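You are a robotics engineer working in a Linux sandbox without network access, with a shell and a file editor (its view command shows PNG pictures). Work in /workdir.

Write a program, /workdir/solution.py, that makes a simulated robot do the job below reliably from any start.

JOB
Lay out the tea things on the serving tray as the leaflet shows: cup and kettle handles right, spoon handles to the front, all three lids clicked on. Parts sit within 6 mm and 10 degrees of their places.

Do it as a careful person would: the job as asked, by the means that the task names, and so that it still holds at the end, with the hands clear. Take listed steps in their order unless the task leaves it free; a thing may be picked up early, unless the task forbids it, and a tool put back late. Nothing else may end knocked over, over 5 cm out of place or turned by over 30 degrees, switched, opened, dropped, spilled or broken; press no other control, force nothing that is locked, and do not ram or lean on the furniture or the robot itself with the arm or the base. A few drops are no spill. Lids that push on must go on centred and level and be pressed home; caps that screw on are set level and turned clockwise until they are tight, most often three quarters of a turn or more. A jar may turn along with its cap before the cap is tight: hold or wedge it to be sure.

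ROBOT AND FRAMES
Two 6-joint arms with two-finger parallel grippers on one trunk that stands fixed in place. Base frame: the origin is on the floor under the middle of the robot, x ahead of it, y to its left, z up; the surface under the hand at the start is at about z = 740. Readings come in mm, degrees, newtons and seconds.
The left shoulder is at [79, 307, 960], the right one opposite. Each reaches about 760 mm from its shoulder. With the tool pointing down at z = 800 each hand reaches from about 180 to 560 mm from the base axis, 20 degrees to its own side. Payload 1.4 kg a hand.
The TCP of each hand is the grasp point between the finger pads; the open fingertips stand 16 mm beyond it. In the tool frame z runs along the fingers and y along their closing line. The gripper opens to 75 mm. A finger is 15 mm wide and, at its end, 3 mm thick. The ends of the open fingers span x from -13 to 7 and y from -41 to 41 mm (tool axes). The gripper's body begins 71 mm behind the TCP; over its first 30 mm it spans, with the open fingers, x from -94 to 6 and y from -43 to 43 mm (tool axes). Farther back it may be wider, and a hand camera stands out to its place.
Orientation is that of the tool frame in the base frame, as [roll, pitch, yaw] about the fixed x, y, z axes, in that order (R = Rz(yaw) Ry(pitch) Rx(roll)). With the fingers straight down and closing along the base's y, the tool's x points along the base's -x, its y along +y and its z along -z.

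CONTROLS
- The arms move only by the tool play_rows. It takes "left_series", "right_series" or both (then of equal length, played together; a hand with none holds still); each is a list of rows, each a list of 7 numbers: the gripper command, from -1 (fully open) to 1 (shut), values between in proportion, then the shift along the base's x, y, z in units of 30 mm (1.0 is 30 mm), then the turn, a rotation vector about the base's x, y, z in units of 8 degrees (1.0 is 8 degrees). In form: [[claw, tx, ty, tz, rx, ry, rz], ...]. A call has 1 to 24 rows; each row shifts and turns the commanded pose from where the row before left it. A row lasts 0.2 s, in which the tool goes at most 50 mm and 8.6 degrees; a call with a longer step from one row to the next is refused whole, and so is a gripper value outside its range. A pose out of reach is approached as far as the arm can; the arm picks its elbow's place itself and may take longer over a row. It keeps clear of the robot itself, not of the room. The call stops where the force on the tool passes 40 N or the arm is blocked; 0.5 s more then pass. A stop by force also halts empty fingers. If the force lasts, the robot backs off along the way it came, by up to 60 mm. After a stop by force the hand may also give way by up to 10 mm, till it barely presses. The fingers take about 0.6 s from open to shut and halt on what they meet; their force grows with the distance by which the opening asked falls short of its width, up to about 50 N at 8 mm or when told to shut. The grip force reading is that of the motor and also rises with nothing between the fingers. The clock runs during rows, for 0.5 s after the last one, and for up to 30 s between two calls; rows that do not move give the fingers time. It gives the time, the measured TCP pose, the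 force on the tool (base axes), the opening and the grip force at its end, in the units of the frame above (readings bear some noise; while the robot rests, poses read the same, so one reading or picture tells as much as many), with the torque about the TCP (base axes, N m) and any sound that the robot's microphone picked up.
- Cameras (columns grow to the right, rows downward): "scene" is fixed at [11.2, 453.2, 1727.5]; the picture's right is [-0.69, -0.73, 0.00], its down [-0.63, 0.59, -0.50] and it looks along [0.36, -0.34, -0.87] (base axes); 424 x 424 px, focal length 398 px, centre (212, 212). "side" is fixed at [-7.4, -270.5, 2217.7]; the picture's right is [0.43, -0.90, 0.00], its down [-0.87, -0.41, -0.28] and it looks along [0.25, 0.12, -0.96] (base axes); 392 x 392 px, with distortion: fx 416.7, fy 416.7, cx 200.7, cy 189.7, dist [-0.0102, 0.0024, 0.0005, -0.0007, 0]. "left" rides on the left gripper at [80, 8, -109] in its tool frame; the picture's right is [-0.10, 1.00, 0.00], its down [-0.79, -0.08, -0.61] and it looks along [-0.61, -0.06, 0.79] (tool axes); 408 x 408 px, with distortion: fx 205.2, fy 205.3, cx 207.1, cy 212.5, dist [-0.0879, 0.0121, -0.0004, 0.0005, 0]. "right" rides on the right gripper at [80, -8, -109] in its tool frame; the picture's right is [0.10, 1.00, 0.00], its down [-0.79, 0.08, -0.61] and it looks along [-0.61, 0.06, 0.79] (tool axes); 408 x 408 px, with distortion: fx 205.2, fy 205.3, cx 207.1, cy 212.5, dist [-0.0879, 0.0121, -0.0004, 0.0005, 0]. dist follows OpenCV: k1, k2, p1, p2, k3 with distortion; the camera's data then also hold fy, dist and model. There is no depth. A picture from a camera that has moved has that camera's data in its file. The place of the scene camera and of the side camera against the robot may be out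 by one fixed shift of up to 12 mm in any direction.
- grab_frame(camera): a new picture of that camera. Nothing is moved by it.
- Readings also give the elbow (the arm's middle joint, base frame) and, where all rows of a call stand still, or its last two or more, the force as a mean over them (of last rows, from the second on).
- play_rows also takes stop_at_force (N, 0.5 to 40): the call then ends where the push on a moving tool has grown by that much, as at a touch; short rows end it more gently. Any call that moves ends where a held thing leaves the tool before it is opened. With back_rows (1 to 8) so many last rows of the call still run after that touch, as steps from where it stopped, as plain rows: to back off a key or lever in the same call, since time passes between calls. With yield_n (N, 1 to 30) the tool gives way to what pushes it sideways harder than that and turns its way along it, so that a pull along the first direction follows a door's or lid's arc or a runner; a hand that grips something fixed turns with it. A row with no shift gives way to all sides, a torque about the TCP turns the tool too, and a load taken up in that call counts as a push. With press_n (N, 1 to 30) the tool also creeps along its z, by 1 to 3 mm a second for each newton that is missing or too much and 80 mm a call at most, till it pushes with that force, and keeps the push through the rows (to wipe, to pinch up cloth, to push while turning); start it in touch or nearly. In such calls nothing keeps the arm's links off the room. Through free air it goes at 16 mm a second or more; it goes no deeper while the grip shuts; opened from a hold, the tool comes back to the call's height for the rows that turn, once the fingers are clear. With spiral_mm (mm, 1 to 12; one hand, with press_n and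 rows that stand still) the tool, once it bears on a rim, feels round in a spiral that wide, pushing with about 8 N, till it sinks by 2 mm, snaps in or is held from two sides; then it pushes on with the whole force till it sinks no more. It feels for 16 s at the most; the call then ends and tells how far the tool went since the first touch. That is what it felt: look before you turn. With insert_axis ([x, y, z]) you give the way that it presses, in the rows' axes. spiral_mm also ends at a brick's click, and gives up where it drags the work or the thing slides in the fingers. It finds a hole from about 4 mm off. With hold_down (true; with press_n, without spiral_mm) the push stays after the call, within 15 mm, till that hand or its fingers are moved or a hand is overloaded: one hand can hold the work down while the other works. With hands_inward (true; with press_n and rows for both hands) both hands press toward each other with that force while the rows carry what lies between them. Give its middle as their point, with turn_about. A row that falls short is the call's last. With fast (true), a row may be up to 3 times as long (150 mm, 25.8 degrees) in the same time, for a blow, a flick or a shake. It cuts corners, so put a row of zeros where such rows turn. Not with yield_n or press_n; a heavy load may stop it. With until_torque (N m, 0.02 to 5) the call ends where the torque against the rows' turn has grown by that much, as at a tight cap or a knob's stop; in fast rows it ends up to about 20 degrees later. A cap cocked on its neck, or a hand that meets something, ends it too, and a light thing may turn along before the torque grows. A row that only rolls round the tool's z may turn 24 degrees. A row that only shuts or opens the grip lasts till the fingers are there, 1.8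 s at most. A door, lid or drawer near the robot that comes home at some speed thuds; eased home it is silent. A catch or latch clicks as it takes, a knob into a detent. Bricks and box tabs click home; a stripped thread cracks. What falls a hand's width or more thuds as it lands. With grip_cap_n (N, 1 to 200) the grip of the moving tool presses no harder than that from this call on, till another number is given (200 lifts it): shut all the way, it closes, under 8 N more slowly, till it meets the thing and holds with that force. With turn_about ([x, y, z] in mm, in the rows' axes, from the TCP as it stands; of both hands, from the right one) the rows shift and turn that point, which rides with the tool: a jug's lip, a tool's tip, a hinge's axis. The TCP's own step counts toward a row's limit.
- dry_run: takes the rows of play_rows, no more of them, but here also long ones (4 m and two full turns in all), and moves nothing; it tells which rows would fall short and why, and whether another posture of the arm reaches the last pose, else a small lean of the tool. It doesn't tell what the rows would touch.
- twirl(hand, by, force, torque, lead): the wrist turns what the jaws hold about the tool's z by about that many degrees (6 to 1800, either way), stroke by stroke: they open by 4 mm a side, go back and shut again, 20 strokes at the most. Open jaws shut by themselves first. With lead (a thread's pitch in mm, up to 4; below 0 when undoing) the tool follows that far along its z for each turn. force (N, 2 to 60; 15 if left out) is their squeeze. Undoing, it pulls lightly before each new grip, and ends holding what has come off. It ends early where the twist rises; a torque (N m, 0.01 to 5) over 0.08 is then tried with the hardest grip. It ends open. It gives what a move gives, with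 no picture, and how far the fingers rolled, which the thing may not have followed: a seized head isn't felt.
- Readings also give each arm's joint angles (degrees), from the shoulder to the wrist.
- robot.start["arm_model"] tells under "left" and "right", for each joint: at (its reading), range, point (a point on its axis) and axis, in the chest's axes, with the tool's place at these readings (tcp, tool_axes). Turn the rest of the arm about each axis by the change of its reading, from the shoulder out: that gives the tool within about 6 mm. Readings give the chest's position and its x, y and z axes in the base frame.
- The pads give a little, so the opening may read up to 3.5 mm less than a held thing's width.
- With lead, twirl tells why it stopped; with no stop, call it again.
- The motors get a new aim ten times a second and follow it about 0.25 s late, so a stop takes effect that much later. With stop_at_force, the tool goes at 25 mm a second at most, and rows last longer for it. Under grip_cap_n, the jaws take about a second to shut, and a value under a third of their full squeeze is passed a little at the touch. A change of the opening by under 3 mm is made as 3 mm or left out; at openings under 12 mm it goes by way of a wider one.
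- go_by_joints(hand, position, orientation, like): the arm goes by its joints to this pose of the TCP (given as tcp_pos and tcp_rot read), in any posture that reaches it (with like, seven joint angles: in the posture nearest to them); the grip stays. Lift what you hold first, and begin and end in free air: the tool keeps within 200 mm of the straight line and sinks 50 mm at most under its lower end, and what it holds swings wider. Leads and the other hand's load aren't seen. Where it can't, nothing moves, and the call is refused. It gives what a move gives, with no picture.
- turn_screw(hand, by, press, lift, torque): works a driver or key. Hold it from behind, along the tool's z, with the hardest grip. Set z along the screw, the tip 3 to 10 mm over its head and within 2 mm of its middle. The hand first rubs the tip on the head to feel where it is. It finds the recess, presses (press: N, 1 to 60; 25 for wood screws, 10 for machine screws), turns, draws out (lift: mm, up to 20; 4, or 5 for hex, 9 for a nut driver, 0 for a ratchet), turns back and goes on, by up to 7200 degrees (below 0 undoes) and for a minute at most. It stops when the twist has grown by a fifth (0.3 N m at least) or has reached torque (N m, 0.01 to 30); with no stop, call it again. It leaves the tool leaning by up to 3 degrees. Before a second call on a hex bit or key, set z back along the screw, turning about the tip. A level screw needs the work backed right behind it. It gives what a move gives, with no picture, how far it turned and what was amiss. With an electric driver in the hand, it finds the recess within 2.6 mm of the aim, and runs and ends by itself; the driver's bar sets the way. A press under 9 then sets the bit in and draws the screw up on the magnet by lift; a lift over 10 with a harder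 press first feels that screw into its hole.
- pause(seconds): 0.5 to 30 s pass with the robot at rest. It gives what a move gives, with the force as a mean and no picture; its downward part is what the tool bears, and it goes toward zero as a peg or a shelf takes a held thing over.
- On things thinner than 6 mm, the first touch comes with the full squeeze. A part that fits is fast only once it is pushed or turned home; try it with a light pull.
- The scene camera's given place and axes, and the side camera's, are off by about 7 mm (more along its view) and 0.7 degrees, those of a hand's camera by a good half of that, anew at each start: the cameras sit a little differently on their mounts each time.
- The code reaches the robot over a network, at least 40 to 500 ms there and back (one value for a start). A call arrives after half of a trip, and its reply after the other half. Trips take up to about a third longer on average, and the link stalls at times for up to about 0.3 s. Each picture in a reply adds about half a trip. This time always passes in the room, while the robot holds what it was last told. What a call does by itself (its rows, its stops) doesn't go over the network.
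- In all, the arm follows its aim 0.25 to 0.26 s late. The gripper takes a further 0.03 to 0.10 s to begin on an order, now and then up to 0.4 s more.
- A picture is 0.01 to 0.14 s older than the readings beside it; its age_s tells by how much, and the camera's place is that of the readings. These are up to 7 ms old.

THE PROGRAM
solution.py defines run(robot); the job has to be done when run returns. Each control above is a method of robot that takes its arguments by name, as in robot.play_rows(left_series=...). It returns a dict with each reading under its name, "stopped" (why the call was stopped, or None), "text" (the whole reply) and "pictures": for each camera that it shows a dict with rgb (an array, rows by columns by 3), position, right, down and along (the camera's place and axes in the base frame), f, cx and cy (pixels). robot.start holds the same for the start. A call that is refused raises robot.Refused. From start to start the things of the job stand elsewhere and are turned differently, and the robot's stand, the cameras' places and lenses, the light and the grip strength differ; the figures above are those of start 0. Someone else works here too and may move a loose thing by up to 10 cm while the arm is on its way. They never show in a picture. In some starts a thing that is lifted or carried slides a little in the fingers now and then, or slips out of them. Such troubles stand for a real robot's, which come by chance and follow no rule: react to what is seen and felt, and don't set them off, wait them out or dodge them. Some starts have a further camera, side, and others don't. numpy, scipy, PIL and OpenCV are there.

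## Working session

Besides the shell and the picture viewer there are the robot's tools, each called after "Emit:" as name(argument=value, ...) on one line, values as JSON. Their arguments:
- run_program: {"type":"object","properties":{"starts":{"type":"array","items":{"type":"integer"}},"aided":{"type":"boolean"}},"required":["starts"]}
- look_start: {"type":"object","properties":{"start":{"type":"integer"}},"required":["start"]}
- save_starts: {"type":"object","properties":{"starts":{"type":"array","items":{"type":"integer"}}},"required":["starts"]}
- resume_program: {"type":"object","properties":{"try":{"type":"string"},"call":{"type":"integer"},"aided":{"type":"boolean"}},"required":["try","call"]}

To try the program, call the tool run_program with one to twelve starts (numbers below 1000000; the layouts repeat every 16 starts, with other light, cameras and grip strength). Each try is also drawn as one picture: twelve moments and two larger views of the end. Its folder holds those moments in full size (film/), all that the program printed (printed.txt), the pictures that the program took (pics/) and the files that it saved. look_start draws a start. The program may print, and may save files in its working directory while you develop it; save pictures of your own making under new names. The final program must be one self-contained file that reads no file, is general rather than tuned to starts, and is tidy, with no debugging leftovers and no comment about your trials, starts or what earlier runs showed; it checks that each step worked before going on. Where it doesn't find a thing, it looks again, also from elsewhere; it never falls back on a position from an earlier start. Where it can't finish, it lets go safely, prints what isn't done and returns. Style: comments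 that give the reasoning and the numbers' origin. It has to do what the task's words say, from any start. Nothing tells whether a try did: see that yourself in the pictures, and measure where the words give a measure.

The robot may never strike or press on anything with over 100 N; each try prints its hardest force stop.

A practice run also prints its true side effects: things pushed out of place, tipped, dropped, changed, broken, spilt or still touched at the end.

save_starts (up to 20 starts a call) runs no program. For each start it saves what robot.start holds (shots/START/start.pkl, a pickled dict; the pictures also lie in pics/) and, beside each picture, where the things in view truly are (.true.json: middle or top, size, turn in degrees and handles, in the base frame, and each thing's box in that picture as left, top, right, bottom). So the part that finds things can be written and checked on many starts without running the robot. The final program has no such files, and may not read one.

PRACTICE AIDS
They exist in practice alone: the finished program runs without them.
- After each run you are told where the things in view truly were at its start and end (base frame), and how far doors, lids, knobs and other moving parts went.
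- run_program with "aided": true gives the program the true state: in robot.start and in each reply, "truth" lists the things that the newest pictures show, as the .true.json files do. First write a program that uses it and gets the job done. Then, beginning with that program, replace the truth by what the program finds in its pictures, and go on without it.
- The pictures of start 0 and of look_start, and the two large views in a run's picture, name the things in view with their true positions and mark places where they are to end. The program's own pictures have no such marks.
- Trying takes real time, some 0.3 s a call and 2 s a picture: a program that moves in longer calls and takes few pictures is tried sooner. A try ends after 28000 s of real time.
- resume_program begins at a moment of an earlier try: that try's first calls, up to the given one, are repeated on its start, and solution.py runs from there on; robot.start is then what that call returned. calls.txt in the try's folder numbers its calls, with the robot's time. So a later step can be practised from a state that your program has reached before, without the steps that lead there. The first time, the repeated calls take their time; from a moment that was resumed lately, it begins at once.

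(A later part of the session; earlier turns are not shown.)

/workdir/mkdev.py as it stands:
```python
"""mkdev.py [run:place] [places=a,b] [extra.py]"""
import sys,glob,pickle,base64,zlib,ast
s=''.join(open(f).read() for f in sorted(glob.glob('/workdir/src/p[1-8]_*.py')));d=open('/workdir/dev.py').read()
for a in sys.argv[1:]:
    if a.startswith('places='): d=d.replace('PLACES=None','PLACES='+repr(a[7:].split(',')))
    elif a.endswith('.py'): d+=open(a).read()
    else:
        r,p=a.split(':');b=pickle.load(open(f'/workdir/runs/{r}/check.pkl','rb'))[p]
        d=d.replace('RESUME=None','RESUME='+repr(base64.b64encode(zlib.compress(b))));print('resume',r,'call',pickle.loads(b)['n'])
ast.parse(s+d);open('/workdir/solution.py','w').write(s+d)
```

```bash
cd /workdir && sed -e 's/, /,/g' -e 's/\.0,/,/g' -e 's/\.0\]/]/g' -e 's/^\[\([0-9]*\) [0-9]*s\] */\1 /' runs/017_start14/log.txt | grep -v "tray d=" | cut -c1-130
```

```text
87 survey 22
87 STAND cpu 31
87 take stand at [604,-439,740] right tilt 38 at [598,-435,782] open 54 skew False
89 fit v[39] stand d=[-0.1,-1,-0.2,0.1,-0,-1.1] s=0.73 n=134
96 settle [-2.1,0.9,-2.1] -> [-0.8,0.2,-0.6,-0.1,0.1,-0.1] in 5
97 reached,left [-0,1.6,-3.3,-0.1,0.3,0.1] F [0,1,2]
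100 settle [-0,1.6,-3.3] -> [1.8,0.6,0.6,-0.3,0.6,-0.1] in 3
101 grip 0 gap 34.2 F 21 moved [0.1,-0.1,-0]
103 fit v[40] stand d=[0.8,0.1,0.9,0,-0.1,-1.1] s=0.70 n=105
103 put [378,193,746] tilt 38 at [378,184,787]
106 fit v[41] stand d=[1,0.3,3.8,1,-1.6,-0.2] s=0.49 n=98
111 settle [-1.5,-1,-2.9] -> [-0.3,0.3,1.3,0.1,-0.3,0.7] in 3
112 reached,left [-0.7,-0.1,-1.5,0.1,0.1,0.2] F [-2,-2,2]
113 grip 43 gap 43.6 F 0 moved [1.5,2.1,0.1]
115 fit v[42] stand d=[-0.9,1.7,0.3,0.4,0.4,-0] s=0.44 n=131
115 stands [-0.2,1.4,-0.3,0.3,0.4,-0.1]
115 = stand TRUE [1.3,2.3] yaw 0.0 z [6,62] tilt 0
115 TEA cpu 32
115 take tea tub at [481,-242,740] right tilt 15 at [476,-243,778] open 74 skew False
117 fit v[43] tea tub d=[0.1,1.2,0.1,0.1,-0,0.4] s=0.44 n=198
120 settle [-2.1,1.3,-1.9] -> [-0.3,-0.1,-1.5,-0.6,-0.1,0.2] in 1
121 reached,left [-2.6,0.4,-3,-0.3,0.5,0.2] F [-0,-0,2]
123 settle [-2.6,0.4,-3] -> [-0.6,0.2,-0.8,-0.4,0.4,1.1] in 2
124 grip 0 gap 51.8 F 16 moved [-2.1,-0.3,-1.4]
126 fit v[44] tea tub d=[1.8,1.2,2.5,0.6,-0.4,-0] s=0.46 n=143
126 put [381,100,746] tilt 15 at [375,98,782]
128 fit v[45] tea tub d=[-0.2,0.1,0.2,0.1,0.2,0.2] s=0.50 n=145
132 settle [1.6,-0.7,-0.6] -> [0.7,-0.1,-1,0.3,0.3,0.6] in 2
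133 reached,left [1.1,-1.2,-1.8,-0,0.1,0] F [1,1,5]
134 grip 61 gap 60.8 F 0 moved [-0.6,0.6,-1.1]
136 fit v[46] tea tub d=[0.1,0.3,1.5,0.4,0.1,-1.1] s=0.51 n=202
136 stands [-0.3,0.8,0.5,0.4,0.1,-1.1]
136 = tea TRUE [-0.2,2] yaw -1.0 z [6,46] tilt 0
136 SUGAR cpu 32
136 take sugar tub at [467,-321,740] right tilt 15 at [462,-321,778] open 74 skew False
138 fit v[47] sugar tub d=[0.1,0.4,0.3,0.1,0,0.1] s=0.50 n=198
141 settle [-0.9,1.5,-1.8] -> [-0.3,0.7,-0.1,-0.1,0,0.3] in 1
142 reached,left [-0.9,-0.2,-1.2,-0.1,0.4,0.1] F [0,-1,4]
142 settle [-0.9,-0.2,-1.2] -> [-0.9,-0.2,-1.2,-0.1,0.4,0.1] in 0
143 grip 0 gap 51.5 F 17 moved [-2.2,-0.1,-3.5]
145 fit v[48] sugar tub d=[2,1,3.8,0.1,-0.7,-0.2] s=0.45 n=143
145 put [384,22,746] tilt 15 at [378,21,781]
147 fit v[49] sugar tub d=[-0.6,0,0.7,0.2,0.2,0.1] s=0.49 n=142
150 settle [-0,-0.8,-2] -> [0.4,-0.4,-0.7,0.1,0,-0.1] in 1
151 reached,left [0.4,-0.9,-2.1,0.2,-0.2,-0.2] F [-1,-1,2]
152 grip 61 gap 60.5 F 0 moved [0.2,0.7,-0.9]
154 fit v[50] sugar tub d=[2,-0.8,1.5,0.5,0.1,0.1] s=0.56 n=202
154 stands [2.1,0.1,0.5,0.5,0.1,0.1]
154 = sugar TRUE [-2.1,2.4] yaw 0.0 z [6,46] tilt 0
154 KETTLE cpu 33
154 take kettle at [490,514,744] left tilt 29 at [471,480,878] open 28 skew False
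157 fit v[51] kettle d=[-0.1,-1,0.4,-0.1,0,0.1] s=0.63 n=133
160 settle [2.1,0.2,1.6] -> [0.3,-0.7,0.8,-0.3,0.1,-0.2] in 1
161 reached,left [-0.5,0.2,-3.6,0,0.2,-0] F [0,-0,1]
164 settle [-0.5,0.2,-3.6] -> [-0.3,-0.3,-2.6,0.1,0.2,-0] in 3
165 grip 0 gap 4.3 F 55 moved [-0.3,-2.9,0.2]
167 fit v[52] kettle d=[0.8,-0.1,-0.1,2.7,0.1,2] s=0.65 n=137
167 put [374,-96,746] tilt 30 at [343,-119,882]
170 fit v[53] kettle d=[0.3,-0,-0.2,0.2,-0,0.1] s=0.53 n=159
174 settle [0.9,0.9,0.1] -> [-0.5,0.1,0.1,-0.1,0.1,-0.7] in 2
175 reached,left [0.9,0.8,-2.8,0.4,-0.2,0.1] F [1,-2,1]
176 grip 15 gap 14.8 F 0 moved [5,-6.5,2.7]
178 fit v[54] kettle d=[2.4,-2.8,-0.1,-0.3,-0.2,-3.9] s=0.50 n=148
178 stands [3.4,-3.4,-0.4,-0.3,-0.2,-4]
178 = kettle TRUE [1.1,-1] yaw -4.0 z [6,138] tilt 0
178 SUGAR PACK cpu 33
178 take sugar pack at [595,-318,740] right tilt 38 at [589,-315,779] open 62 skew False
181 fit v[55] sugar pack d=[-0.9,1.2,-0.4,0,0,-0.2] s=0.79 n=128
185 settle [-1.7,-2.8,-2.8] -> [-0.6,-0.1,-0.8,0.8,0.3,0.2] in 2
186 reached,left [-0.4,-2.2,-1.9,0,0,-0.3] F [-0,1,3]
189 settle [-0.4,-2.2,-1.9] -> [0.6,-0.2,0.2,1.2,0.5,0.1] in 3
190 grip 0 gap 39.2 F 14 moved [0.3,-0.6,0.1]
192 fit v[56] sugar pack d=[-0.3,1,0.4,-0.5,-0,-0.6] s=0.69 n=77
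192 put [384,24,765] tilt 38 at [377,23,803]
194 fit v[57] sugar pack d=[0.1,0.1,0.1,-0.1,0.2,0] s=0.70 n=77
198 settle [-0.7,-0.8,-1.7] -> [0.5,-0.4,0.5,0.2,-0.3,-0.5] in 2
199 reached,left [-0.3,-1.3,-0.7,0.1,0,0] F [-1,0,2]
200 grip 48 gap 48.2 F 0 moved [0.8,0.4,0.3]
202 fit v[58] sugar pack d=[-0.1,1,-0.4,-0.3,0,-0.6] s=0.21 n=105
202 stands [-0.1,1.6,-1.1,-0.3,0,-0.6]
202 = sugar pack TRUE [-2.1,1.4] yaw 0.0 z [10,43] tilt 0
202 TEA PACK cpu 34
202 take tea pack at [607,-229,741] right tilt 28 at [600,-229,780] open 62 skew False
204 fit v[59] tea pack d=[1.9,0.9,-0.5,0,0,0.4] s=0.81 n=127
207 settle [-2.6,1.2,-4] -> [-0.2,0.4,-1.4,-0.5,0.2,0.1] in 1
208 reached,left [-2.3,0.6,-4.2,-0.3,0.7,0.2] F [-1,0,2]
209 settle [-2.3,0.6,-4.2] -> [-0.2,0.5,0.1,-0.7,0.6,1.2] in 1
210 grip 0 gap 39.2 F 10 moved [0.5,0.6,0]
212 fit v[60] tea pack d=[0.1,0.9,0.4,0.1,-1.4,-0.6] s=0.70 n=99
212 put [381,99,765] tilt 27 at [375,98,804]
214 fit v[61] tea pack d=[0.5,0.1,-0.7,-0.1,1,0.1] s=0.69 n=101
218 settle [-0.4,-1.1,-1] -> [-0.4,-0.1,1.9,0.1,-0,-0.2] in 2
219 reached,left [0.5,-0.4,-2.9,-0.2,0.1,-0.3] F [-0,-0,2]
220 settle [0.5,-0.4,-2.9] -> [1,0.9,0.7,-0.1,0.1,-0.2] in 1
221 grip 48 gap 48.2 F 0 moved [0.2,0.5,-0.1]
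223 fit v[62] tea pack d=[-1.4,-4.9,0.2,1.3,-0.3,0.2] s=0.30 n=118
223 stands [-2.2,-4.6,-1,1.3,-0.4,0.2]
223 = tea pack TRUE [2.8,-0.1] yaw -1.0 z [10,43] tilt 0
223 NAPKINS cpu 35
223 take napkin pack at [378,382,745] left tilt 0 at [376,381,813] open 43 skew False
226 fit v[63] napkin pack d=[0,-0.1,0,-0,0,-0] s=0.65 n=80
230 settle [-1.3,-0.4,-1.9] -> [0.3,-0.3,1.1,0.2,-0.6,-0] in 2
231 reached,left [-1.8,-1,-2,-0.1,0.4,-0] F [-0,1,3]
233 settle [-1.8,-1,-2] -> [-0.5,0.2,0.2,-0.1,0.2,-0.2] in 2
234 grip 0 gap 19.4 F 13 moved [-0.5,1.2,-0.2]
236 fit v[64] napkin pack d=[1.2,-0,-0.5,0.1,-0.5,0.1] s=0.55 n=32
236 put [379,193,752] tilt -1 at [378,197,821]
238 fit v[65] napkin pack d=[1.6,0.2,-2,-0,-2.3,-0.2] s=0.78 n=29
242 settle [-0.2,-1.4,-0.3] -> [-0.2,0,-0.4,-0.1,-0.3,0.5] in 2
243 reached,left [-0.2,-0.4,-1.9,0.1,0.1,-0.5] F [-0,1,2]
244 grip 30 gap 30.2 F 0 moved [0.3,0,-0.6]
246 fit v[66] napkin pack d=[-3.4,-0.5,0.6,0.1,-0.6,0.5] s=0.75 n=82
246 stands [-1.8,-0.2,0.4,0.1,-0.6,0.4]
246 = napkins TRUE [-3.7,1.5] yaw 1.0 z [14,80] tilt 0
246 RIGHT SAUCER cpu 36
246 take saucer at [190,-311,740] left tilt 50 at [233,-273,762] open 18 skew False
248 fit v[67] saucer d=[-1.5,1.9,-0.5,-0.1,0.1,-0.7] s=0.56 n=240
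255 settle [0.2,2.5,-4.9] -> [0.1,0.4,-1.2,0.4,0.2,-0.4] in 5
256 reached,left [-5.2,-1.3,-3.3,0.7,0.1,-0.4] F [-2,7,2]
259 settle [-5.2,-1.3,-3.3] -> [-4,-1.1,-0.6,-0.3,1,-1.1] in 3
260 grip 0 gap 0.0 F 41 moved [-0.8,-1.7,2]
261 grip 18 gap 18.0 F 0 moved [0,0,-0.1]
262 take saucer at [189,-309,740] left tilt 50 at [232,-271,761] open 18 skew False
264 fit v[68] saucer d=[-4.6,1.5,0.1,-0,0,0.4] s=0.08 n=249
264 LOOK FOR saucer
271 find saucer [(np.float64(0.2),[168,-290]),(np.float64(0.09),[263,-240])]
279 find saucer [(np.float64(0.2),[168,-290]),(np.float64(0.08),[211,-126]),(np.float64(0.07),[266,-241])]
289 find saucer [(np.float64(0.2),[168,-290]),(np.float64(0.08),[257,-241]),(np.float64(0.05),[-62,-673])]
289 = right saucer TRUE [300,-61.2] yaw 0.0 z [0,16] tilt 0
289 FAILED right saucer Lost('the saucer is nowhere to be seen')
289 LEFT SAUCER cpu 44
289 take saucer at [202,-467,741] right tilt 54 at [176,-518,762] open 18 skew False
291 fit v[81] saucer d=[-1.3,0.3,-0.1,-0.2,0,0.1] s=0.71 n=240
295 settle [0.8,-0.2,-1.9] -> [0.5,0.3,0,0.2,-0.1,-0.1] in 2
296 reached,left [2.6,0.4,-1.1,0.3,-0,-0.2] F [-0,0,2]
297 settle [2.6,0.4,-1.1] -> [0.5,-0.4,-0.2,0.5,-0,-0.4] in 1
298 grip 0 gap 3.2 F 54 moved [7.8,11.3,16.9]
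300 fit v[82] saucer d=[-1.1,1.4,3.3,-2.4,3.4,0.1] s=0.35 n=160
300 put [215,176,746] tilt 54 at [259,140,768]
303 fit v[83] saucer d=[0.8,-0,0.2,-0.1,3.7,-0.1] s=0.13 n=60
311 settle [-10.2,2.4,11.1] -> [-4.8,-1.5,-2.4,-1,1,-0.2] in 6
312 reached,left [-6.4,-1.3,-3.2,0.4,0.7,1.7] F [3,-2,6]
315 fit v[84] saucer d=[1.8,5,2.3,0.9,0.1,0.5] s=0.70 n=292
315 stands [-0.1,5.3,0.3,0.9,0.1,0.5]
315 = left saucer TRUE [-0.4,-3.9] yaw -0.0 z [6,24] tilt 1
315 COASTER cpu 46
315 take coaster at [325,-513,740] right tilt -20 at [325,-513,766] open 75 skew False
317 fit v[85] coaster d=[0,1.3,0.9,-0,0,0] s=0.54 n=133
321 settle [2,-0.3,-0] -> [0.4,0.4,0,-0,0,0.1] in 2
322 reached,left [-0.1,0.8,-1.7,0,0.1,0.2] F [-0,0,2]
325 settle [-0.1,0.8,-1.7] -> [-0.1,0.9,-0.4,-0.2,0.5,0.1] in 3
326 grip 0 gap 67.3 F 9 moved [-0.6,0.9,-1.4]
328 fit v[86] coaster d=[1.4,0.9,1.5,0.1,-1.1,0.1] s=0.47 n=115
328 put [205,-134,746] tilt -22 at [204,-134,770]
330 fit v[87] coaster d=[0.2,-0,1.4,-0.1,2.9,-0] s=0.43 n=107
334 settle [1.4,0.5,-0.1] -> [0.5,0.1,0.2,-0,0,-0.3] in 2
335 reached,left [-0.7,-1.4,-2.8,-0.2,0.3,-0.3] F [0,-1,5]
337 settle [-0.7,-1.4,-2.1] -> [-0.7,-1.2,-1.8,-0.3,0.3,-0.2] in 2
338 grip 75 gap 74.9 F 0 moved [-1.5,-1,-2.5]
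340 fit v[88] coaster d=[0.2,0,0.8,-0,0.2,-0.1] s=0.54 n=121
340 stands [0.8,-0.3,0.2,-0,0.3,-0.1]
340 = coaster TRUE [-0.2,3] yaw -0.0 z [6,19] tilt 0
340 SWEET cpu 47
340 take sweet at [546,-152,740] right tilt 38 at [543,-159,763] open 38 skew False
342 fit v[89] sweet d=[0,1.2,-0.3,-0,0,0.4] s=0.62 n=63
344 settle [-0.7,-0.3,-0.9] -> [-0.7,-0.3,-0.9,0,0.3,-0.1] in 0
345 reached,left [-2,-0.2,-2.3,-0,0.4,-0.1] F [-0,-0,2]
347 settle [-2,-0.2,-2.3] -> [-0.8,-0.7,-0.9,-0.1,0.2,0.2] in 2
348 grip 0 gap 16.6 F 7 moved [-0.3,0.6,-1.1]
350 fit v[90] sweet d=[0.6,0.6,1.5,0.8,0.5,-0.7] s=0.49 n=30
350 put [277,-131,746] tilt 39 at [278,-138,768]
352 fit v[91] sweet d=[-0.5,-0,0,-0,-3.6,-0] s=0.40 n=31
355 settle [-1.3,-0.6,-0.5] -> [0.1,-0.1,1.3,0.3,-0.3,0.5] in 1
356 reached,left [-0,-1.3,-1.9,0.1,-0.1,-0.3] F [-0,-1,4]
357 grip 26 gap 25.6 F 0 moved [0.1,1.4,-0.5]
359 fit v[92] sweet d=[1.3,-0.6,0.4,-0.1,-0.4,-0.5] s=0.51 n=63
359 stands [1.3,-0.2,-0.1,-0,-0.5,-0.6]
359 = sweet 
359 LEFT SPOON cpu 48
359 take spoon at [549,10,740] left tilt -20 at [549,-2,762] open 30 skew False
362 fit v[93] spoon d=[1.6,-1.4,-0.1,-0,0,-1.4] s=0.52 n=68
366 settle [3.7,-0.6,8.4] -> [0.6,-0,1.7,-0.1,0.3,-0.4] in 2
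367 reached,left [-2.4,1.8,-2.2,0.2,0.8,0] F [2,-1,2]
370 settle [-2.4,1.8,-2.2] -> [2.6,-1.3,5.3,-0.4,-0.3,0] in 3
371 grip 0 gap 12.2 F 20 moved [0.3,-0.2,2]
373 fit v[94] spoon d=[2.2,0.3,0.3,-0,-0.5,-0.6] s=0.74 n=31
373 put [548,10,793] tilt -20 at [548,-3,810]
374 = left spoon TRUE [99.8,277.3] yaw 96.0 z [0,11] tilt 0
374 FAILED left spoon Blocked('the arm fell short')
```

```bash
cd /workdir && ls && wc -l src/*.py dev.py mkdev.py lib.py && cat src/p1_kin.py src/p2_arm.py
```

```text
cal0.pkl
cal1.pkl
dev.py
ex1.py
ex2.py
ex3.py
ex4.py
ex5.py
ex6.py
ex7.py
ex8.py
geo.py
kin.py
leaf.pkl
lib.py
mk.sh
mkdev.py
pics
poses0.pkl
runs
shapes0.py
shots
show.py
solution.py
src
start0
t1.py
t10.py
t11.py
t12.py
t13.py
t14.py
t15.py
t16.py
t2.py
t20.py
t21.py
t22.py
t23.py
t24.py
t25.py
t26.py
t27.py
t28.py
t3.py
t30.py
t31.py
t32.py
t33.py
t34.py
t35.py
t36.py
t37.py
t38.py
t39.py
t4.py
t40.py
t41.py
t42.py
t43.py
t44.py
t45.py
t46.py
t47.py
t48.py
t49.py
t5.py
t6.py
t7.py
t8.py
t9.py
up.py
v
   161 src/p1_kin.py
   381 src/p2_arm.py
   129 src/p3_tray.py
   132 src/p4_mesh.py
   240 src/p5_parts.py
   293 src/p6_see.py
   162 src/p7_plan.py
   417 src/p8_job.py
   118 dev.py
    10 mkdev.py
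   111 lib.py
  2154 total
import itertools

import cv2
import numpy as np
from scipy import fft
from scipy.spatial.transform import Rotation

cv2.setNumThreads(1)

# ----------------------------------------------------------------------------------------------
# Poses: 4 x 4 matrices in mm, angles in degrees. Most helpers also take stacks of them.
# ----------------------------------------------------------------------------------------------


def turn(axis, deg):
    """Rotation about the x (0), y (1) or z (2) axis."""
    a = np.radians(np.asarray(deg, float))
    T = np.zeros(a.shape + (4, 4))
    i, j = (axis + 1) % 3, (axis + 2) % 3
    T[..., axis, axis] = T[..., 3, 3] = 1
    T[..., i, i] = T[..., j, j] = np.cos(a)
    T[..., j, i] = np.sin(a)
    T[..., i, j] = -T[..., j, i]
    return T


def shift(x=0.0, y=0.0, z=0.0):
    T = np.eye(4)
    T[:3, 3] = x, y, z
    return T


def stood(x, y, z, yaw):
    """Pose of something that stands upright at x, y, z."""
    return shift(x, y, z) @ turn(2, yaw)


def nudge(v):
    """Pose made of a shift v[:3] and a rotation vector v[3:]."""
    T = shift(*v[:3])
    T[:3, :3] = cv2.Rodrigues(np.radians(np.asarray(v[3:], float)))[0]
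    return T


def about(point, T):
    """The motion T, but turning about the point."""
    return shift(*point) @ T @ shift(*-np.asarray(point))


def upright(T):
    return stood(*T[:3, 3], yaw_of(T))


def inv(T):
    out = np.zeros_like(T)
    out[..., :3, :3] = np.swapaxes(T[..., :3, :3], -1, -2)
    out[..., :3, 3] = -np.einsum("...ji,...j->...i", T[..., :3, :3], T[..., :3, 3])
    out[..., 3, 3] = 1
    return out


def apply(T, points):
    return np.asarray(points, float) @ np.swapaxes(T[..., :3, :3], -1, -2) + (
        T[..., None, :3, 3] if T.ndim > 2 else T[:3, 3])


def between(A, B):
    """Shift and rotation vector, in the outer frame's axes, that lead from pose A to pose B."""
    R = B[:3, :3] @ A[:3, :3].T
    return np.r_[B[:3, 3] - A[:3, 3], Rotation.from_matrix(R).as_rotvec(degrees=True)]


def yaw_of(T):
    return np.degrees(np.arctan2(T[..., 1, 0] - T[..., 0, 1], T[..., 0, 0] + T[..., 1, 1]))


def tilt_of(T):
    return np.degrees(np.arccos(np.clip(T[..., 2, 2], -1, 1)))


def wrap(deg, period=360.0):
    return (deg + period / 2) % period - period / 2


def norm(v):
    return np.linalg.norm(v, axis=-1)


def unit(v):
    return v / np.maximum(norm(v)[..., None], 1e-9)


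# ----------------------------------------------------------------------------------------------
# Kinematics. Lengths and ranges are those of robot.start["arm_model"], less its idle third joint.
# Angles are kept in the right arm's sense; the left arm counts three of its joints the other way.
# ----------------------------------------------------------------------------------------------

HANDS = ("right", "left")
BASE = {"left": np.array([60.0, 300.0, 960.0]), "right": np.array([60.0, -300.0, 960.0])}
SENSE = {"left": np.array([-1, 1, 1, 1, -1, -1]), "right": np.ones(6)}
STRAIGHT = np.array([0, 0, 90, 90, 90, 0])   # readings with the upper arm upright, the tool down
Q_MIN = np.array([-148, -88, -76.2, -178, -88, -118])
Q_MAX = np.array([148, 118, 85, -2, 88, 118])
SHOULDER, UPPER_ARM, FOREARM, WRIST = 20.0, 264.0, (245.0, 60.0), 74.0
DOWN = np.diag([-1.0, 1.0, -1.0, 1.0])       # the tool with its fingers straight down
FLANGE = shift(-44.0, 0, -166.3) @ DOWN      # the TCP, from where the last two axes cross


def links(hand, q):
    """Frames of the six joints and of the TCP."""
    q = np.asarray(q, float)
    steps = ((shift(*BASE[hand]), 2, 1), (shift(SHOULDER), 1, 1), (shift(z=UPPER_ARM), 1, 1),
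             (shift(FOREARM[0], 0, FOREARM[1]), 1, 1), (shift(z=-WRIST), 0, -1), (np.eye(4), 2, -1))
    frames, T = [], np.eye(4)
    for j, (offset, axis, sign) in enumerate(steps):
        T = T @ offset @ turn(axis, sign * q[..., j])
        frames.append(T)
    return frames + [T @ FLANGE]


def forward(hand, q):
    return links(hand, q)[-1]


def inverse(hand, T):
    """Joint angles, elbow up, for TCP poses; NaN where the arm is too short."""
    W = T @ inv(FLANGE)
    w = W[..., :3, 3] - BASE[hand]
    swing = np.degrees(np.arctan2(w[..., 1], w[..., 0]))
    L = turn(2, -swing) @ W
    pitch = np.degrees(np.arctan2(L[..., 0, 2], L[..., 2, 2]))
    side = np.degrees(np.arcsin(np.clip(L[..., 1, 2], -1, 1)))
    roll = -yaw_of(turn(0, side) @ turn(1, -pitch) @ L)
    out = np.hypot(w[..., 0], w[..., 1]) - SHOULDER + WRIST * np.sin(np.radians(pitch))
    up = w[..., 2] + WRIST * np.cos(np.radians(pitch))
    fore = np.hypot(*FOREARM)
    c = (out ** 2 + up ** 2 - UPPER_ARM ** 2 - fore ** 2) / (2 * UPPER_ARM * fore)
    bend = np.arccos(np.where(abs(c) < 1, c, np.nan))
    lean = np.degrees(np.arctan2(out, up)
                      - np.arctan2(fore * np.sin(bend), UPPER_ARM + fore * np.cos(bend)))
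    elbow = np.degrees(bend - np.arctan2(FOREARM[0], FOREARM[1]))
    return np.stack([swing, lean, elbow, pitch - lean - elbow, side, roll], -1)


def leeway(q):
    """Degrees left to the nearest joint limit (negative where there is no solution)."""
    return np.nan_to_num(np.minimum(q - Q_MIN, Q_MAX - q).min(-1), nan=-99.0)


def jacobian(hand, q):
    """Shift (mm) and turn (degrees) of the TCP for one degree of each joint."""
    F = links(hand, q)
    axes = np.array([F[0][:3, 2], F[1][:3, 1], F[2][:3, 1], F[3][:3, 1], -F[4][:3, 0],
                     -F[5][:3, 2]])
    arms = F[6][:3, 3] - np.array([f[:3, 3] for f in F[:6]])
    return np.c_[np.radians(np.cross(axes, arms)), axes].T


def tool(heading=0.0, tilt=0.0, roll=0.0):
    """The tool leaning by tilt so that its fingers point toward heading."""
    return turn(2, heading) @ turn(1, -np.asarray(tilt)) @ turn(2, roll) @ DOWN


# ----------------------------------------------------------------------------------------------
# Pictures
# ----------------------------------------------------------------------------------------------


# Brightness and two colour differences; these count for more, as shadows leave them alone.
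OPPONENT = np.array([[1 / 3, 1 / 3, 1 / 3], [1.1, -1.1, 0], [0.45, 0.45, -0.9]], np.float32).T


def hand_solids(gap):
    """The two fingers, the body, the wrist, its motor, the camera and its rod, in the tool frame.

    Each is a stack of rectangles. The task's figures are filled in from pictures that one hand
    took of the other."""
    def stack(*levels):
        return np.array([[(x0, y0, z), (x1, y0, z), (x1, y1, z), (x0, y1, z)]
                         for z, x0, x1, y0, y1 in levels], float)

    def block(z, x, half):
        return stack(*[(level, *x, -half, half) for level in z])

    finger = stack((16, -11.5, 5.5, 0, 3), (0, -24, 6, 0, 7), (-20, -44, 6, 0, 13),
                   (-40, -68, 6, 0, 19), (-54, -94, 6, 0, 23), (-64, -94, 6, 0, 25)) + (0, gap / 2, 0)
    return [finger, finger * (1, -1, 1), block((-64, -89), (-94, 6), 43),
            block((-89, -195), (-72, -16), 28), block((-89, -115), (-94, -70), 16),
            stack((-107, 88, 90, -21, 21), (-122, 72, 103, -21, 21), (-137, 85, 87, -21, 21)),
            block((-119, -129), (-15, 72), 10)]


class View:
    """A picture, with the pose of the camera that took it (x right, y down, z along)."""

    def __init__(self, picture, pose, gap=None):
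        self.rgb = np.asarray(picture["rgb"], np.float32)
        self.lab = cv2.GaussianBlur(self.rgb, (0, 0), 0.5) @ OPPONENT
        self.pose, self.gap = pose, gap
        self.focal = np.array([picture["f"], picture.get("fy", picture["f"])])
        self.centre = np.array([picture["cx"], picture["cy"]]) - 0.5   # as pixel indices
        self.dist = np.asarray(picture.get("dist", np.zeros(5)), float)

    @property
    def eye(self):
        return self.pose[:3, 3]

    def project(self, points):
        """Pixel columns and rows of points; those behind the camera land far off the picture."""
        p = (points - self.eye) @ self.pose[:3, :3]
        depth = np.maximum(p[..., 2], 1.0)
        x, y = np.clip(p[..., 0] / depth, -3, 3), np.clip(p[..., 1] / depth, -3, 3)
        k1, k2, p1, p2, k3 = self.dist
        r2 = x * x + y * y
        gain = 1 + r2 * (k1 + r2 * (k2 + r2 * k3))
        return np.stack([x * gain + 2 * p1 * x * y + p2 * (r2 + 2 * x * x),
                         y * gain + p1 * (r2 + 2 * y * y) + 2 * p2 * x * y],
                        -1) * self.focal + self.centre

    def mask_hand(self, tcp):
        """Note how far each pixel is from the camera's own gripper and from the picture's border."""
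        clear = np.pad(np.ones(np.array(self.rgb.shape[:2]) - 2, np.uint8), 1)
        for solid in hand_solids(self.gap)[:3]:
            uv = self.project(apply(tcp, solid.reshape(-1, 3))).astype(np.float32)
            cv2.fillConvexPoly(clear, np.round(cv2.convexHull(uv)).astype(np.int32), 0)
        clear[int(self.project(apply(tcp, (0, 0, -68)))[1]):] = 0
        self.room = cv2.distanceTransform(clear, cv2.DIST_L2, 3)

    def free(self, uv):
        return sample(self.room, uv)


def sample(image, uv, outside=0.0):
    """The image's values at the pixel places uv (any shape), interpolated."""
    flat = np.asarray(uv, np.float32).reshape(-1, 2)
    count = len(flat)
    padded = np.zeros((-(-max(count, 1) // 1024) * 1024, 2), np.float32)
    padded[:count] = flat
    got = cv2.remap(image, padded.reshape(-1, 1024, 2), None, cv2.INTER_LINEAR,
                    borderValue=(outside,) * 4)
    return got.reshape((-1,) + image.shape[2:])[:count].reshape(uv.shape[:-1] + image.shape[2:])


def robust_fit(residual, x, scale, spread, rounds=4):
    """Gauss-Newton under a Cauchy loss, x held near zero by the given spreads.

    Gives the solution and its information matrix."""
    x = np.array(x, float)
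    prior = np.diag(1 / np.square(spread))
    for _ in range(rounds):
        r = residual(x)
        J = np.stack([(residual(x + 0.01 * e) - r) / 0.01 for e in np.eye(len(x))], 1)
        w = 1 / (scale ** 2 + r ** 2)
        info = (J.T * w) @ J + prior
        x -= np.linalg.solve(info, (J.T * w) @ r + prior @ x)
    return x, info


# ----------------------------------------------------------------------------------------------
# The arms: true poses from the readings, and moves that allow for the soft, sticky joints
# ----------------------------------------------------------------------------------------------

# A joint that slides one way (+1 or -1) under a torque (N m) trails its command by so many degrees:
# way * (a + b * |torque|) + c * torque + d. Each row has a, b, c, d for one joint, from stepping it;
# the spreads are how much these differ from arm to arm.
TRAIL = np.array([[0.27, 0, 0, 0], [0.2, 0.13, 0, 0.1], [0.1, 0.15, 0, 0], [0.65, 0.1, -1.0, 0],
                  [0.5, 2.5, -0.5, 0], [0.55, 0, 0, 0]])
TRAIL_SPREAD = np.array([[0.1, 0, 0, 0.05], [0.2, 0.03, 0.04, 0.2], [0.2, 0.04, 0.06, 0.2],
                         [0.2, 0.2, 0.5, 0.2], [0.15, 0.8, 0.8, 0.1], [0.15, 0.8, 0.8, 0.1]])
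STICK = np.array([0.43, 1.43, 0.98, 0.68, 0.78, 0.73])   # about the most that friction holds, degrees
STIFF = np.radians([80e3, 80e3, 80e3, 20e3, 10e3, 10e3])   # N mm per degree, from pressing on the table
# What the readings miss, from pictures of the tray in many postures: a link yields under its own
# weight (degrees per N m), and stays behind its motor by a share of the trail.
SAG = np.array([0.0, 0.06, 0.0, 0.55, 0.3, 0.0])
LASH = np.array([0.45, 0.04, 0.01, 0.03, 0.15, 0.11])
# The rest differs at each start and is calibrated: six joint offsets, the camera's shift and turn
# on its mount, and the shift and tilt of the arm's foot. These are the spreads they show.
ERROR_SPREAD = np.array([0.8, 0.3, 0.3, 1.8, 1.8, 1.9, 2.5, 2, 2, 0.3, 0.4, 0.8, 6, 4, 2, 0.4, 0.9])
OPEN = 75.0


def mount_of(hand):
    """The hand camera in the tool frame, as the task gives it."""
    s = 1 if hand == "left" else -1
    along, right = unit(np.array([-0.6092, -0.0597 * s, 0.7908])), np.array([-0.0975 * s, 0.9952, 0])
    down = unit(np.cross(along, right))
    T = shift(80.0, 7.9 * s, -109.7)
    T[:3, :3] = np.c_[np.cross(down, along), down, along]
    return T


def weight_torques(F, load=0.0):
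    """Rough torque (N m) at each joint of the links' weight (in kg below) and of a load (N)."""
    at = [f[..., :3, 3] for f in F]
    hand = at[6] - 35 * F[6][..., :3, 0] - 90 * F[6][..., :3, 2]
    loads = ((0, at[0]), (1.2, (at[1] + at[2]) / 2), (0.85, (at[2] + at[3]) / 2),
             (0.45, (at[3] + at[4]) / 2), (0.35, at[4]), (0.6, hand), (load / 9.81, at[6]))
    axes = (F[0][..., :3, 2], F[1][..., :3, 1], F[2][..., :3, 1], F[3][..., :3, 1],
            -F[4][..., :3, 0], -F[5][..., :3, 2])
    torques = []
    for j, axis in enumerate(axes):
        lever = sum(mass * (middle - at[j]) for mass, middle in loads[j:]) * 9.81e-3
        torques.append(axis[..., 1] * lever[..., 0] - axis[..., 0] * lever[..., 1])
    return np.stack(torques, -1)


class Friction:
    """Learns one joint's trail (a Gaussian process). Cases are rows of angle, way, torque and load."""

    def __init__(self, joint):
        self.mean, self.spread = TRAIL[joint], TRAIL_SPREAD[joint]
        self.cases, self.misses, self.weights = np.zeros((0, 4)), np.zeros(0), np.zeros(0)

    @staticmethod
    def terms(cases):
        _, way, torque, _ = cases.T
        return np.c_[way, way * abs(torque), torque, np.ones(len(cases))]

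    def likeness(self, cases):
        """The gears add a ripple: about 0.17 degrees that last for 8, and 0.12 that last for 0.4."""
        apart = cases[:, None] - self.cases
        ripple = sum(size ** 2 * np.exp(-(apart[..., 0] / length) ** 2 / 2)
                     for size, length in ((0.17, 8), (0.12, 0.4)))
        same_load = apart[..., 3] == 0
        return (self.terms(cases) * self.spread ** 2 @ self.terms(self.cases).T
                + same_load * ((apart[..., 1] == 0) * ripple + (0.12 * cases[:, 3:]) ** 2))

    def learn(self, case, trail):
        self.cases = np.vstack([self.cases, case])[-90:]
        self.misses = np.r_[self.misses, trail - self.terms(self.cases[-1:]) @ self.mean][-90:]
        # The older a case, the less it tells of the present posture.
        noise = 0.05 ** 2 + 0.2 ** 2 * (1 - 0.8 ** np.arange(len(self.misses))[::-1])
        self.weights = np.linalg.solve(self.likeness(self.cases) + np.diag(noise), self.misses)

    def trail(self, cases):
        return self.terms(cases) @ self.mean + self.likeness(cases) @ self.weights


class Blocked(Exception):
    """A move ended early."""


class Arm:
    def __init__(self, robot, hand):
        self.robot, self.hand = robot, hand
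        self.errors = np.zeros(len(ERROR_SPREAD))
        self.claw = -1.0
        self.load = 0.0                  # weight in the hand, N
        self.way = np.zeros(6)           # the direction in which each joint last moved
        self.frictions = [Friction(joint) for joint in range(6)]
        self.q = None
        self.sounds = []
        self.read(robot.start)
        self.aim = self.q.copy()         # the commanded joint angles
        self.aim_known = False

    def read(self, reply):
        h = self.hand
        q = (np.delete(reply[h + "_joint angles"], 2) - STRAIGHT) * SENSE[h]
        if self.q is not None:
            self.way = np.where(abs(q - self.q) > 0.15, np.sign(q - self.q), self.way)
        self.q = q
        self.reading = shift(*reply[h + "_tcp_pos"])
        self.reading[:3, :3] = Rotation.from_euler("xyz", reply[h + "_tcp_rot"], True).as_matrix()
        self.gap = reply[h + "_finger_gap"]
        self.force = np.array(reply.get(h + "_mean force", reply[h + "_contact_force"]))
        self.reply = reply

    # -- where the hand truly is

    def true(self, q, trail=0.0, errors=None):
        """The TCP's true pose at the read joint angles q."""
        e = self.errors if errors is None else errors
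        q = q + e[:6] + SAG * weight_torques(links(self.hand, q)) - LASH * trail
        foot = BASE[self.hand]
        return shift(*foot) @ nudge([*e[12:17], 0]) @ shift(*-foot) @ forward(self.hand, q)

    def solve(self, T):
        """The readings at which the TCP truly is at T."""
        e, foot = self.errors, BASE[self.hand]
        q = inverse(self.hand, shift(*foot) @ inv(nudge([*e[12:17], 0])) @ shift(*-foot) @ T)
        return q - e[:6] - SAG * weight_torques(links(self.hand, q))

    def mount(self, errors=None):
        e = self.errors if errors is None else errors
        T = mount_of(self.hand)
        T[:3, 3] += e[6:9]
        T[:3, :3] = nudge([0, 0, 0, *e[9:12]])[:3, :3] @ T[:3, :3]
        return T

    def state(self, reading=None):
        """What true_from needs to know of this moment."""
        trail = np.clip(self.aim - self.q, -STICK, STICK)
        return self.q, trail, self.reading if reading is None else reading

    def true_from(self, state, errors=None):
        # The joint readings are rounded, so they only supply the correction to the read pose.
        q, trail, reading = state
        return self.true(q, trail, errors) @ inv(forward(self.hand, q)) @ reading

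    @property
    def pose(self):
        return self.true_from(self.state())

    def look(self):
        picture = self.robot.grab_frame(camera=self.hand)["pictures"][self.hand]
        told = shift(*picture["position"])
        told[:3, :3] = Rotation.from_matrix(
            np.c_[picture["right"], picture["down"], picture["along"]]).as_matrix()
        state = self.state(told @ inv(mount_of(self.hand)))
        view = View(picture, self.true_from(state) @ self.mount(), self.gap)
        view.state, view.tcp, view.arm = state, self.true_from(state), self
        view.mask_hand(view.tcp)
        return view

    # -- moving

    def sync(self):
        """Make the commanded pose known again: go_by_joints sets it outright. Only in free air."""
        if not self.aim_known:
            aim = np.clip(self.q + self.give(self.q), Q_MIN + 1, Q_MAX - 1)
            T = forward(self.hand, aim)
            try:
                self.read(self.robot.go_by_joints(
                    hand=self.hand, position=T[:3, 3].tolist(),
                    orientation=Rotation.from_matrix(T[:3, :3]).as_euler("xyz", True).tolist()))
                self.aim, self.aim_known = aim, True
            except self.robot.Refused:
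                pass

    def give(self, q, push=(0.0, 0.0, 0.0)):
        """How far the command has to lead the joints to bear the load and to push (N) as well."""
        return jacobian(self.hand, q)[:3].T @ np.add(push, (0, 0, self.load)) * np.degrees(1) / STIFF

    def cases(self, q, way):
        q = np.reshape(q, (-1, 6))
        F = links(self.hand, q)
        return np.stack(np.broadcast_arrays(q, way, weight_torques(F, self.load), self.load), -1)

    def commands(self, q, way):
        """The commands that bring the joints to the angles q as they slide the given ways.

        One that is to stay put (way 0) keeps most of its present trail, a little inside its slack."""
        def lead(cases):
            return [self.give(row) for row in cases[..., 0]] + np.stack(
                [friction.trail(cases[:, j]) for j, friction in enumerate(self.frictions)], 1)
        now = np.clip(self.aim - self.q - lead(self.cases(self.q, 0)), -0.6 * STICK, 0.6 * STICK)
        return q + lead(self.cases(q, way)) + 0.7 * now * np.equal(way, 0)

    def learn(self, way, beyond=0.0):
        """Note the trail of the joints that have just slid; those that stuck need more (beyond)."""
        trail = self.aim - self.q - self.give(self.q) + way * beyond
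        for j in np.flatnonzero(way):
            self.frictions[j].learn(self.cases(self.q, way)[0, j], trail[j])

    def play(self, aims, rest=0, claw=None, **options):
        """Lead the command through the joint angles aims, one row each, then rest some rows."""
        if not np.isfinite(aims).all():
            raise Blocked("out of reach")
        steps = [self.aim]
        for aim in np.clip(np.reshape(aims, (-1, 6)), Q_MIN + 0.3, Q_MAX - 0.3):
            off = between(forward(self.hand, steps[-1]), forward(self.hand, aim))
            count = int(max(norm(off[:3]) / 130, norm(off[3:]) / 22)) + 1
            steps += list(np.linspace(steps[-1], aim, count + 1)[1:])
        steps += [steps[-1]] * rest
        self.claw = self.claw if claw is None else claw
        for first in range(0, len(steps) - 1, 24):
            some = np.array(steps[first:first + 25])
            poses = forward(self.hand, some)
            rows = np.array([[self.claw, *between(a, b) / (30, 30, 30, 8, 8, 8)]
                             for a, b in zip(poses, poses[1:])])
            if norm(rows[:, 1:4]).max() > 1.6 or norm(rows[:, 4:]).max() > 1.05:
                options = dict(options, fast=True)
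            reply = self.robot.play_rows(**{self.hand + "_series": rows.tolist()}, **options)
            self.read(reply)
            self.aim = some[-1]
            if reply["stopped"] or abs(self.aim - self.q - self.give(self.q))[:3].max() > 6:
                self.aim, self.aim_known = self.commands(self.q, self.way)[0], False
                raise Blocked(reply["stopped"] or "the arm fell short")

    def follow(self, *legs, speed=45.0, rest=2, claw=None, touch=False):
        """Move through legs of joint angles at speed mm a row, easing off at the end of each.

        A move that may end in touch with something tells nothing about the joints."""
        path, start = [], self.q
        for leg in legs:
            corners = np.vstack([start, leg])
            if not np.isfinite(corners).all():
                raise Blocked("out of reach")
            fine = np.vstack([start] + [np.linspace(a, b, int(abs(b - a).max() / 5) + 2)[1:]
                                        for a, b in zip(corners, corners[1:])])
            places = forward(self.hand, fine)[:, :3, 3]
            # A degree of any joint is timed like 5 mm.
            length = np.r_[0, np.cumsum(np.maximum(norm(np.diff(places, axis=0)),
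                                                   5 * abs(np.diff(fine, axis=0)).max(1)) + 1e-6)]
            if length[-1] < 0.3:
                continue
            count = int(np.ceil(length[-1] / speed)) + 1
            pace = np.minimum(1, np.minimum(np.arange(count) + 1, (count - np.arange(count)) / 1.3) / 2)
            marks = np.cumsum(pace) / pace.sum() * length[-1]
            path += list(np.stack([np.interp(marks, length, fine[:, j]) for j in range(6)], 1))
            start = fine[-1]
        if not path:
            return self.play([], max(rest, 1), claw)
        # A joint is led only once it has 0.15 degrees to go; till then it is left inside its slack.
        ways, held, way, last, run = [], [], np.zeros(6), self.q, np.zeros(6)
        for q in path:
            step = np.where((abs(q - last) > 0.15) | ((q - last) * way > 0), q - last, 0)
            run = np.where(step * run < 0, step, run + step)
            way, last = np.where(step != 0, np.sign(step), way), last + step
            ways.append(way)
            held.append(last)
        self.play(self.commands(held, ways), rest, claw)
        self.way = np.where(way != 0, way, self.way)
        if not touch:
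            self.learn(way * (abs(run) > 0.7))

    def settle(self, T, within=0.8, point=(0, 0, 12), height=0.4, tries=6, touch=False):
        """Creep until a point of the tool is where the true pose T has it. Gives the miss, in mm.

        A joint sticks and then slips by some 0.15 degrees, so only those are moved that gain more
        than they scatter. A millimetre of height counts as height, a degree as 0.5 mm."""
        weights = np.array([1, 1, height, 0.5, 0.5, 0.5])
        for attempt in range(tries + 1):
            off = weights * between(self.pose @ shift(*point), T @ shift(*point))
            if norm(off) < within or attempt == tries:
                return norm(off)
            J = jacobian(self.hand, self.q)
            J[:3] += np.radians(np.cross(J[3:].T, T[:3, :3] @ point)).T
            J, options = weights[:, None] * J, []
            for chosen in np.array(list(itertools.product((0, 1), repeat=6)))[1:]:
                A = J * chosen
                step = np.linalg.solve(A.T @ A + 0.02 * np.eye(6), A.T @ off)
                scatter = np.where(step * self.way > 0, 0.13, 0.2)
                options.append((np.square(off - J @ step).sum() + np.square(scatter * A).sum(), step))
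            step, before = min(options, key=lambda option: option[0])[1], self.q
            self.play(self.commands(self.q + step, np.sign(step)), rest=1)
            if not touch:
                self.learn(np.sign(step), 0.12 * ((self.q - before) * np.sign(step) < 0.05))

    def grip(self, opening, rest=3, **options):
        self.play([], rest, 1 - 2 * opening / OPEN, **options)
```

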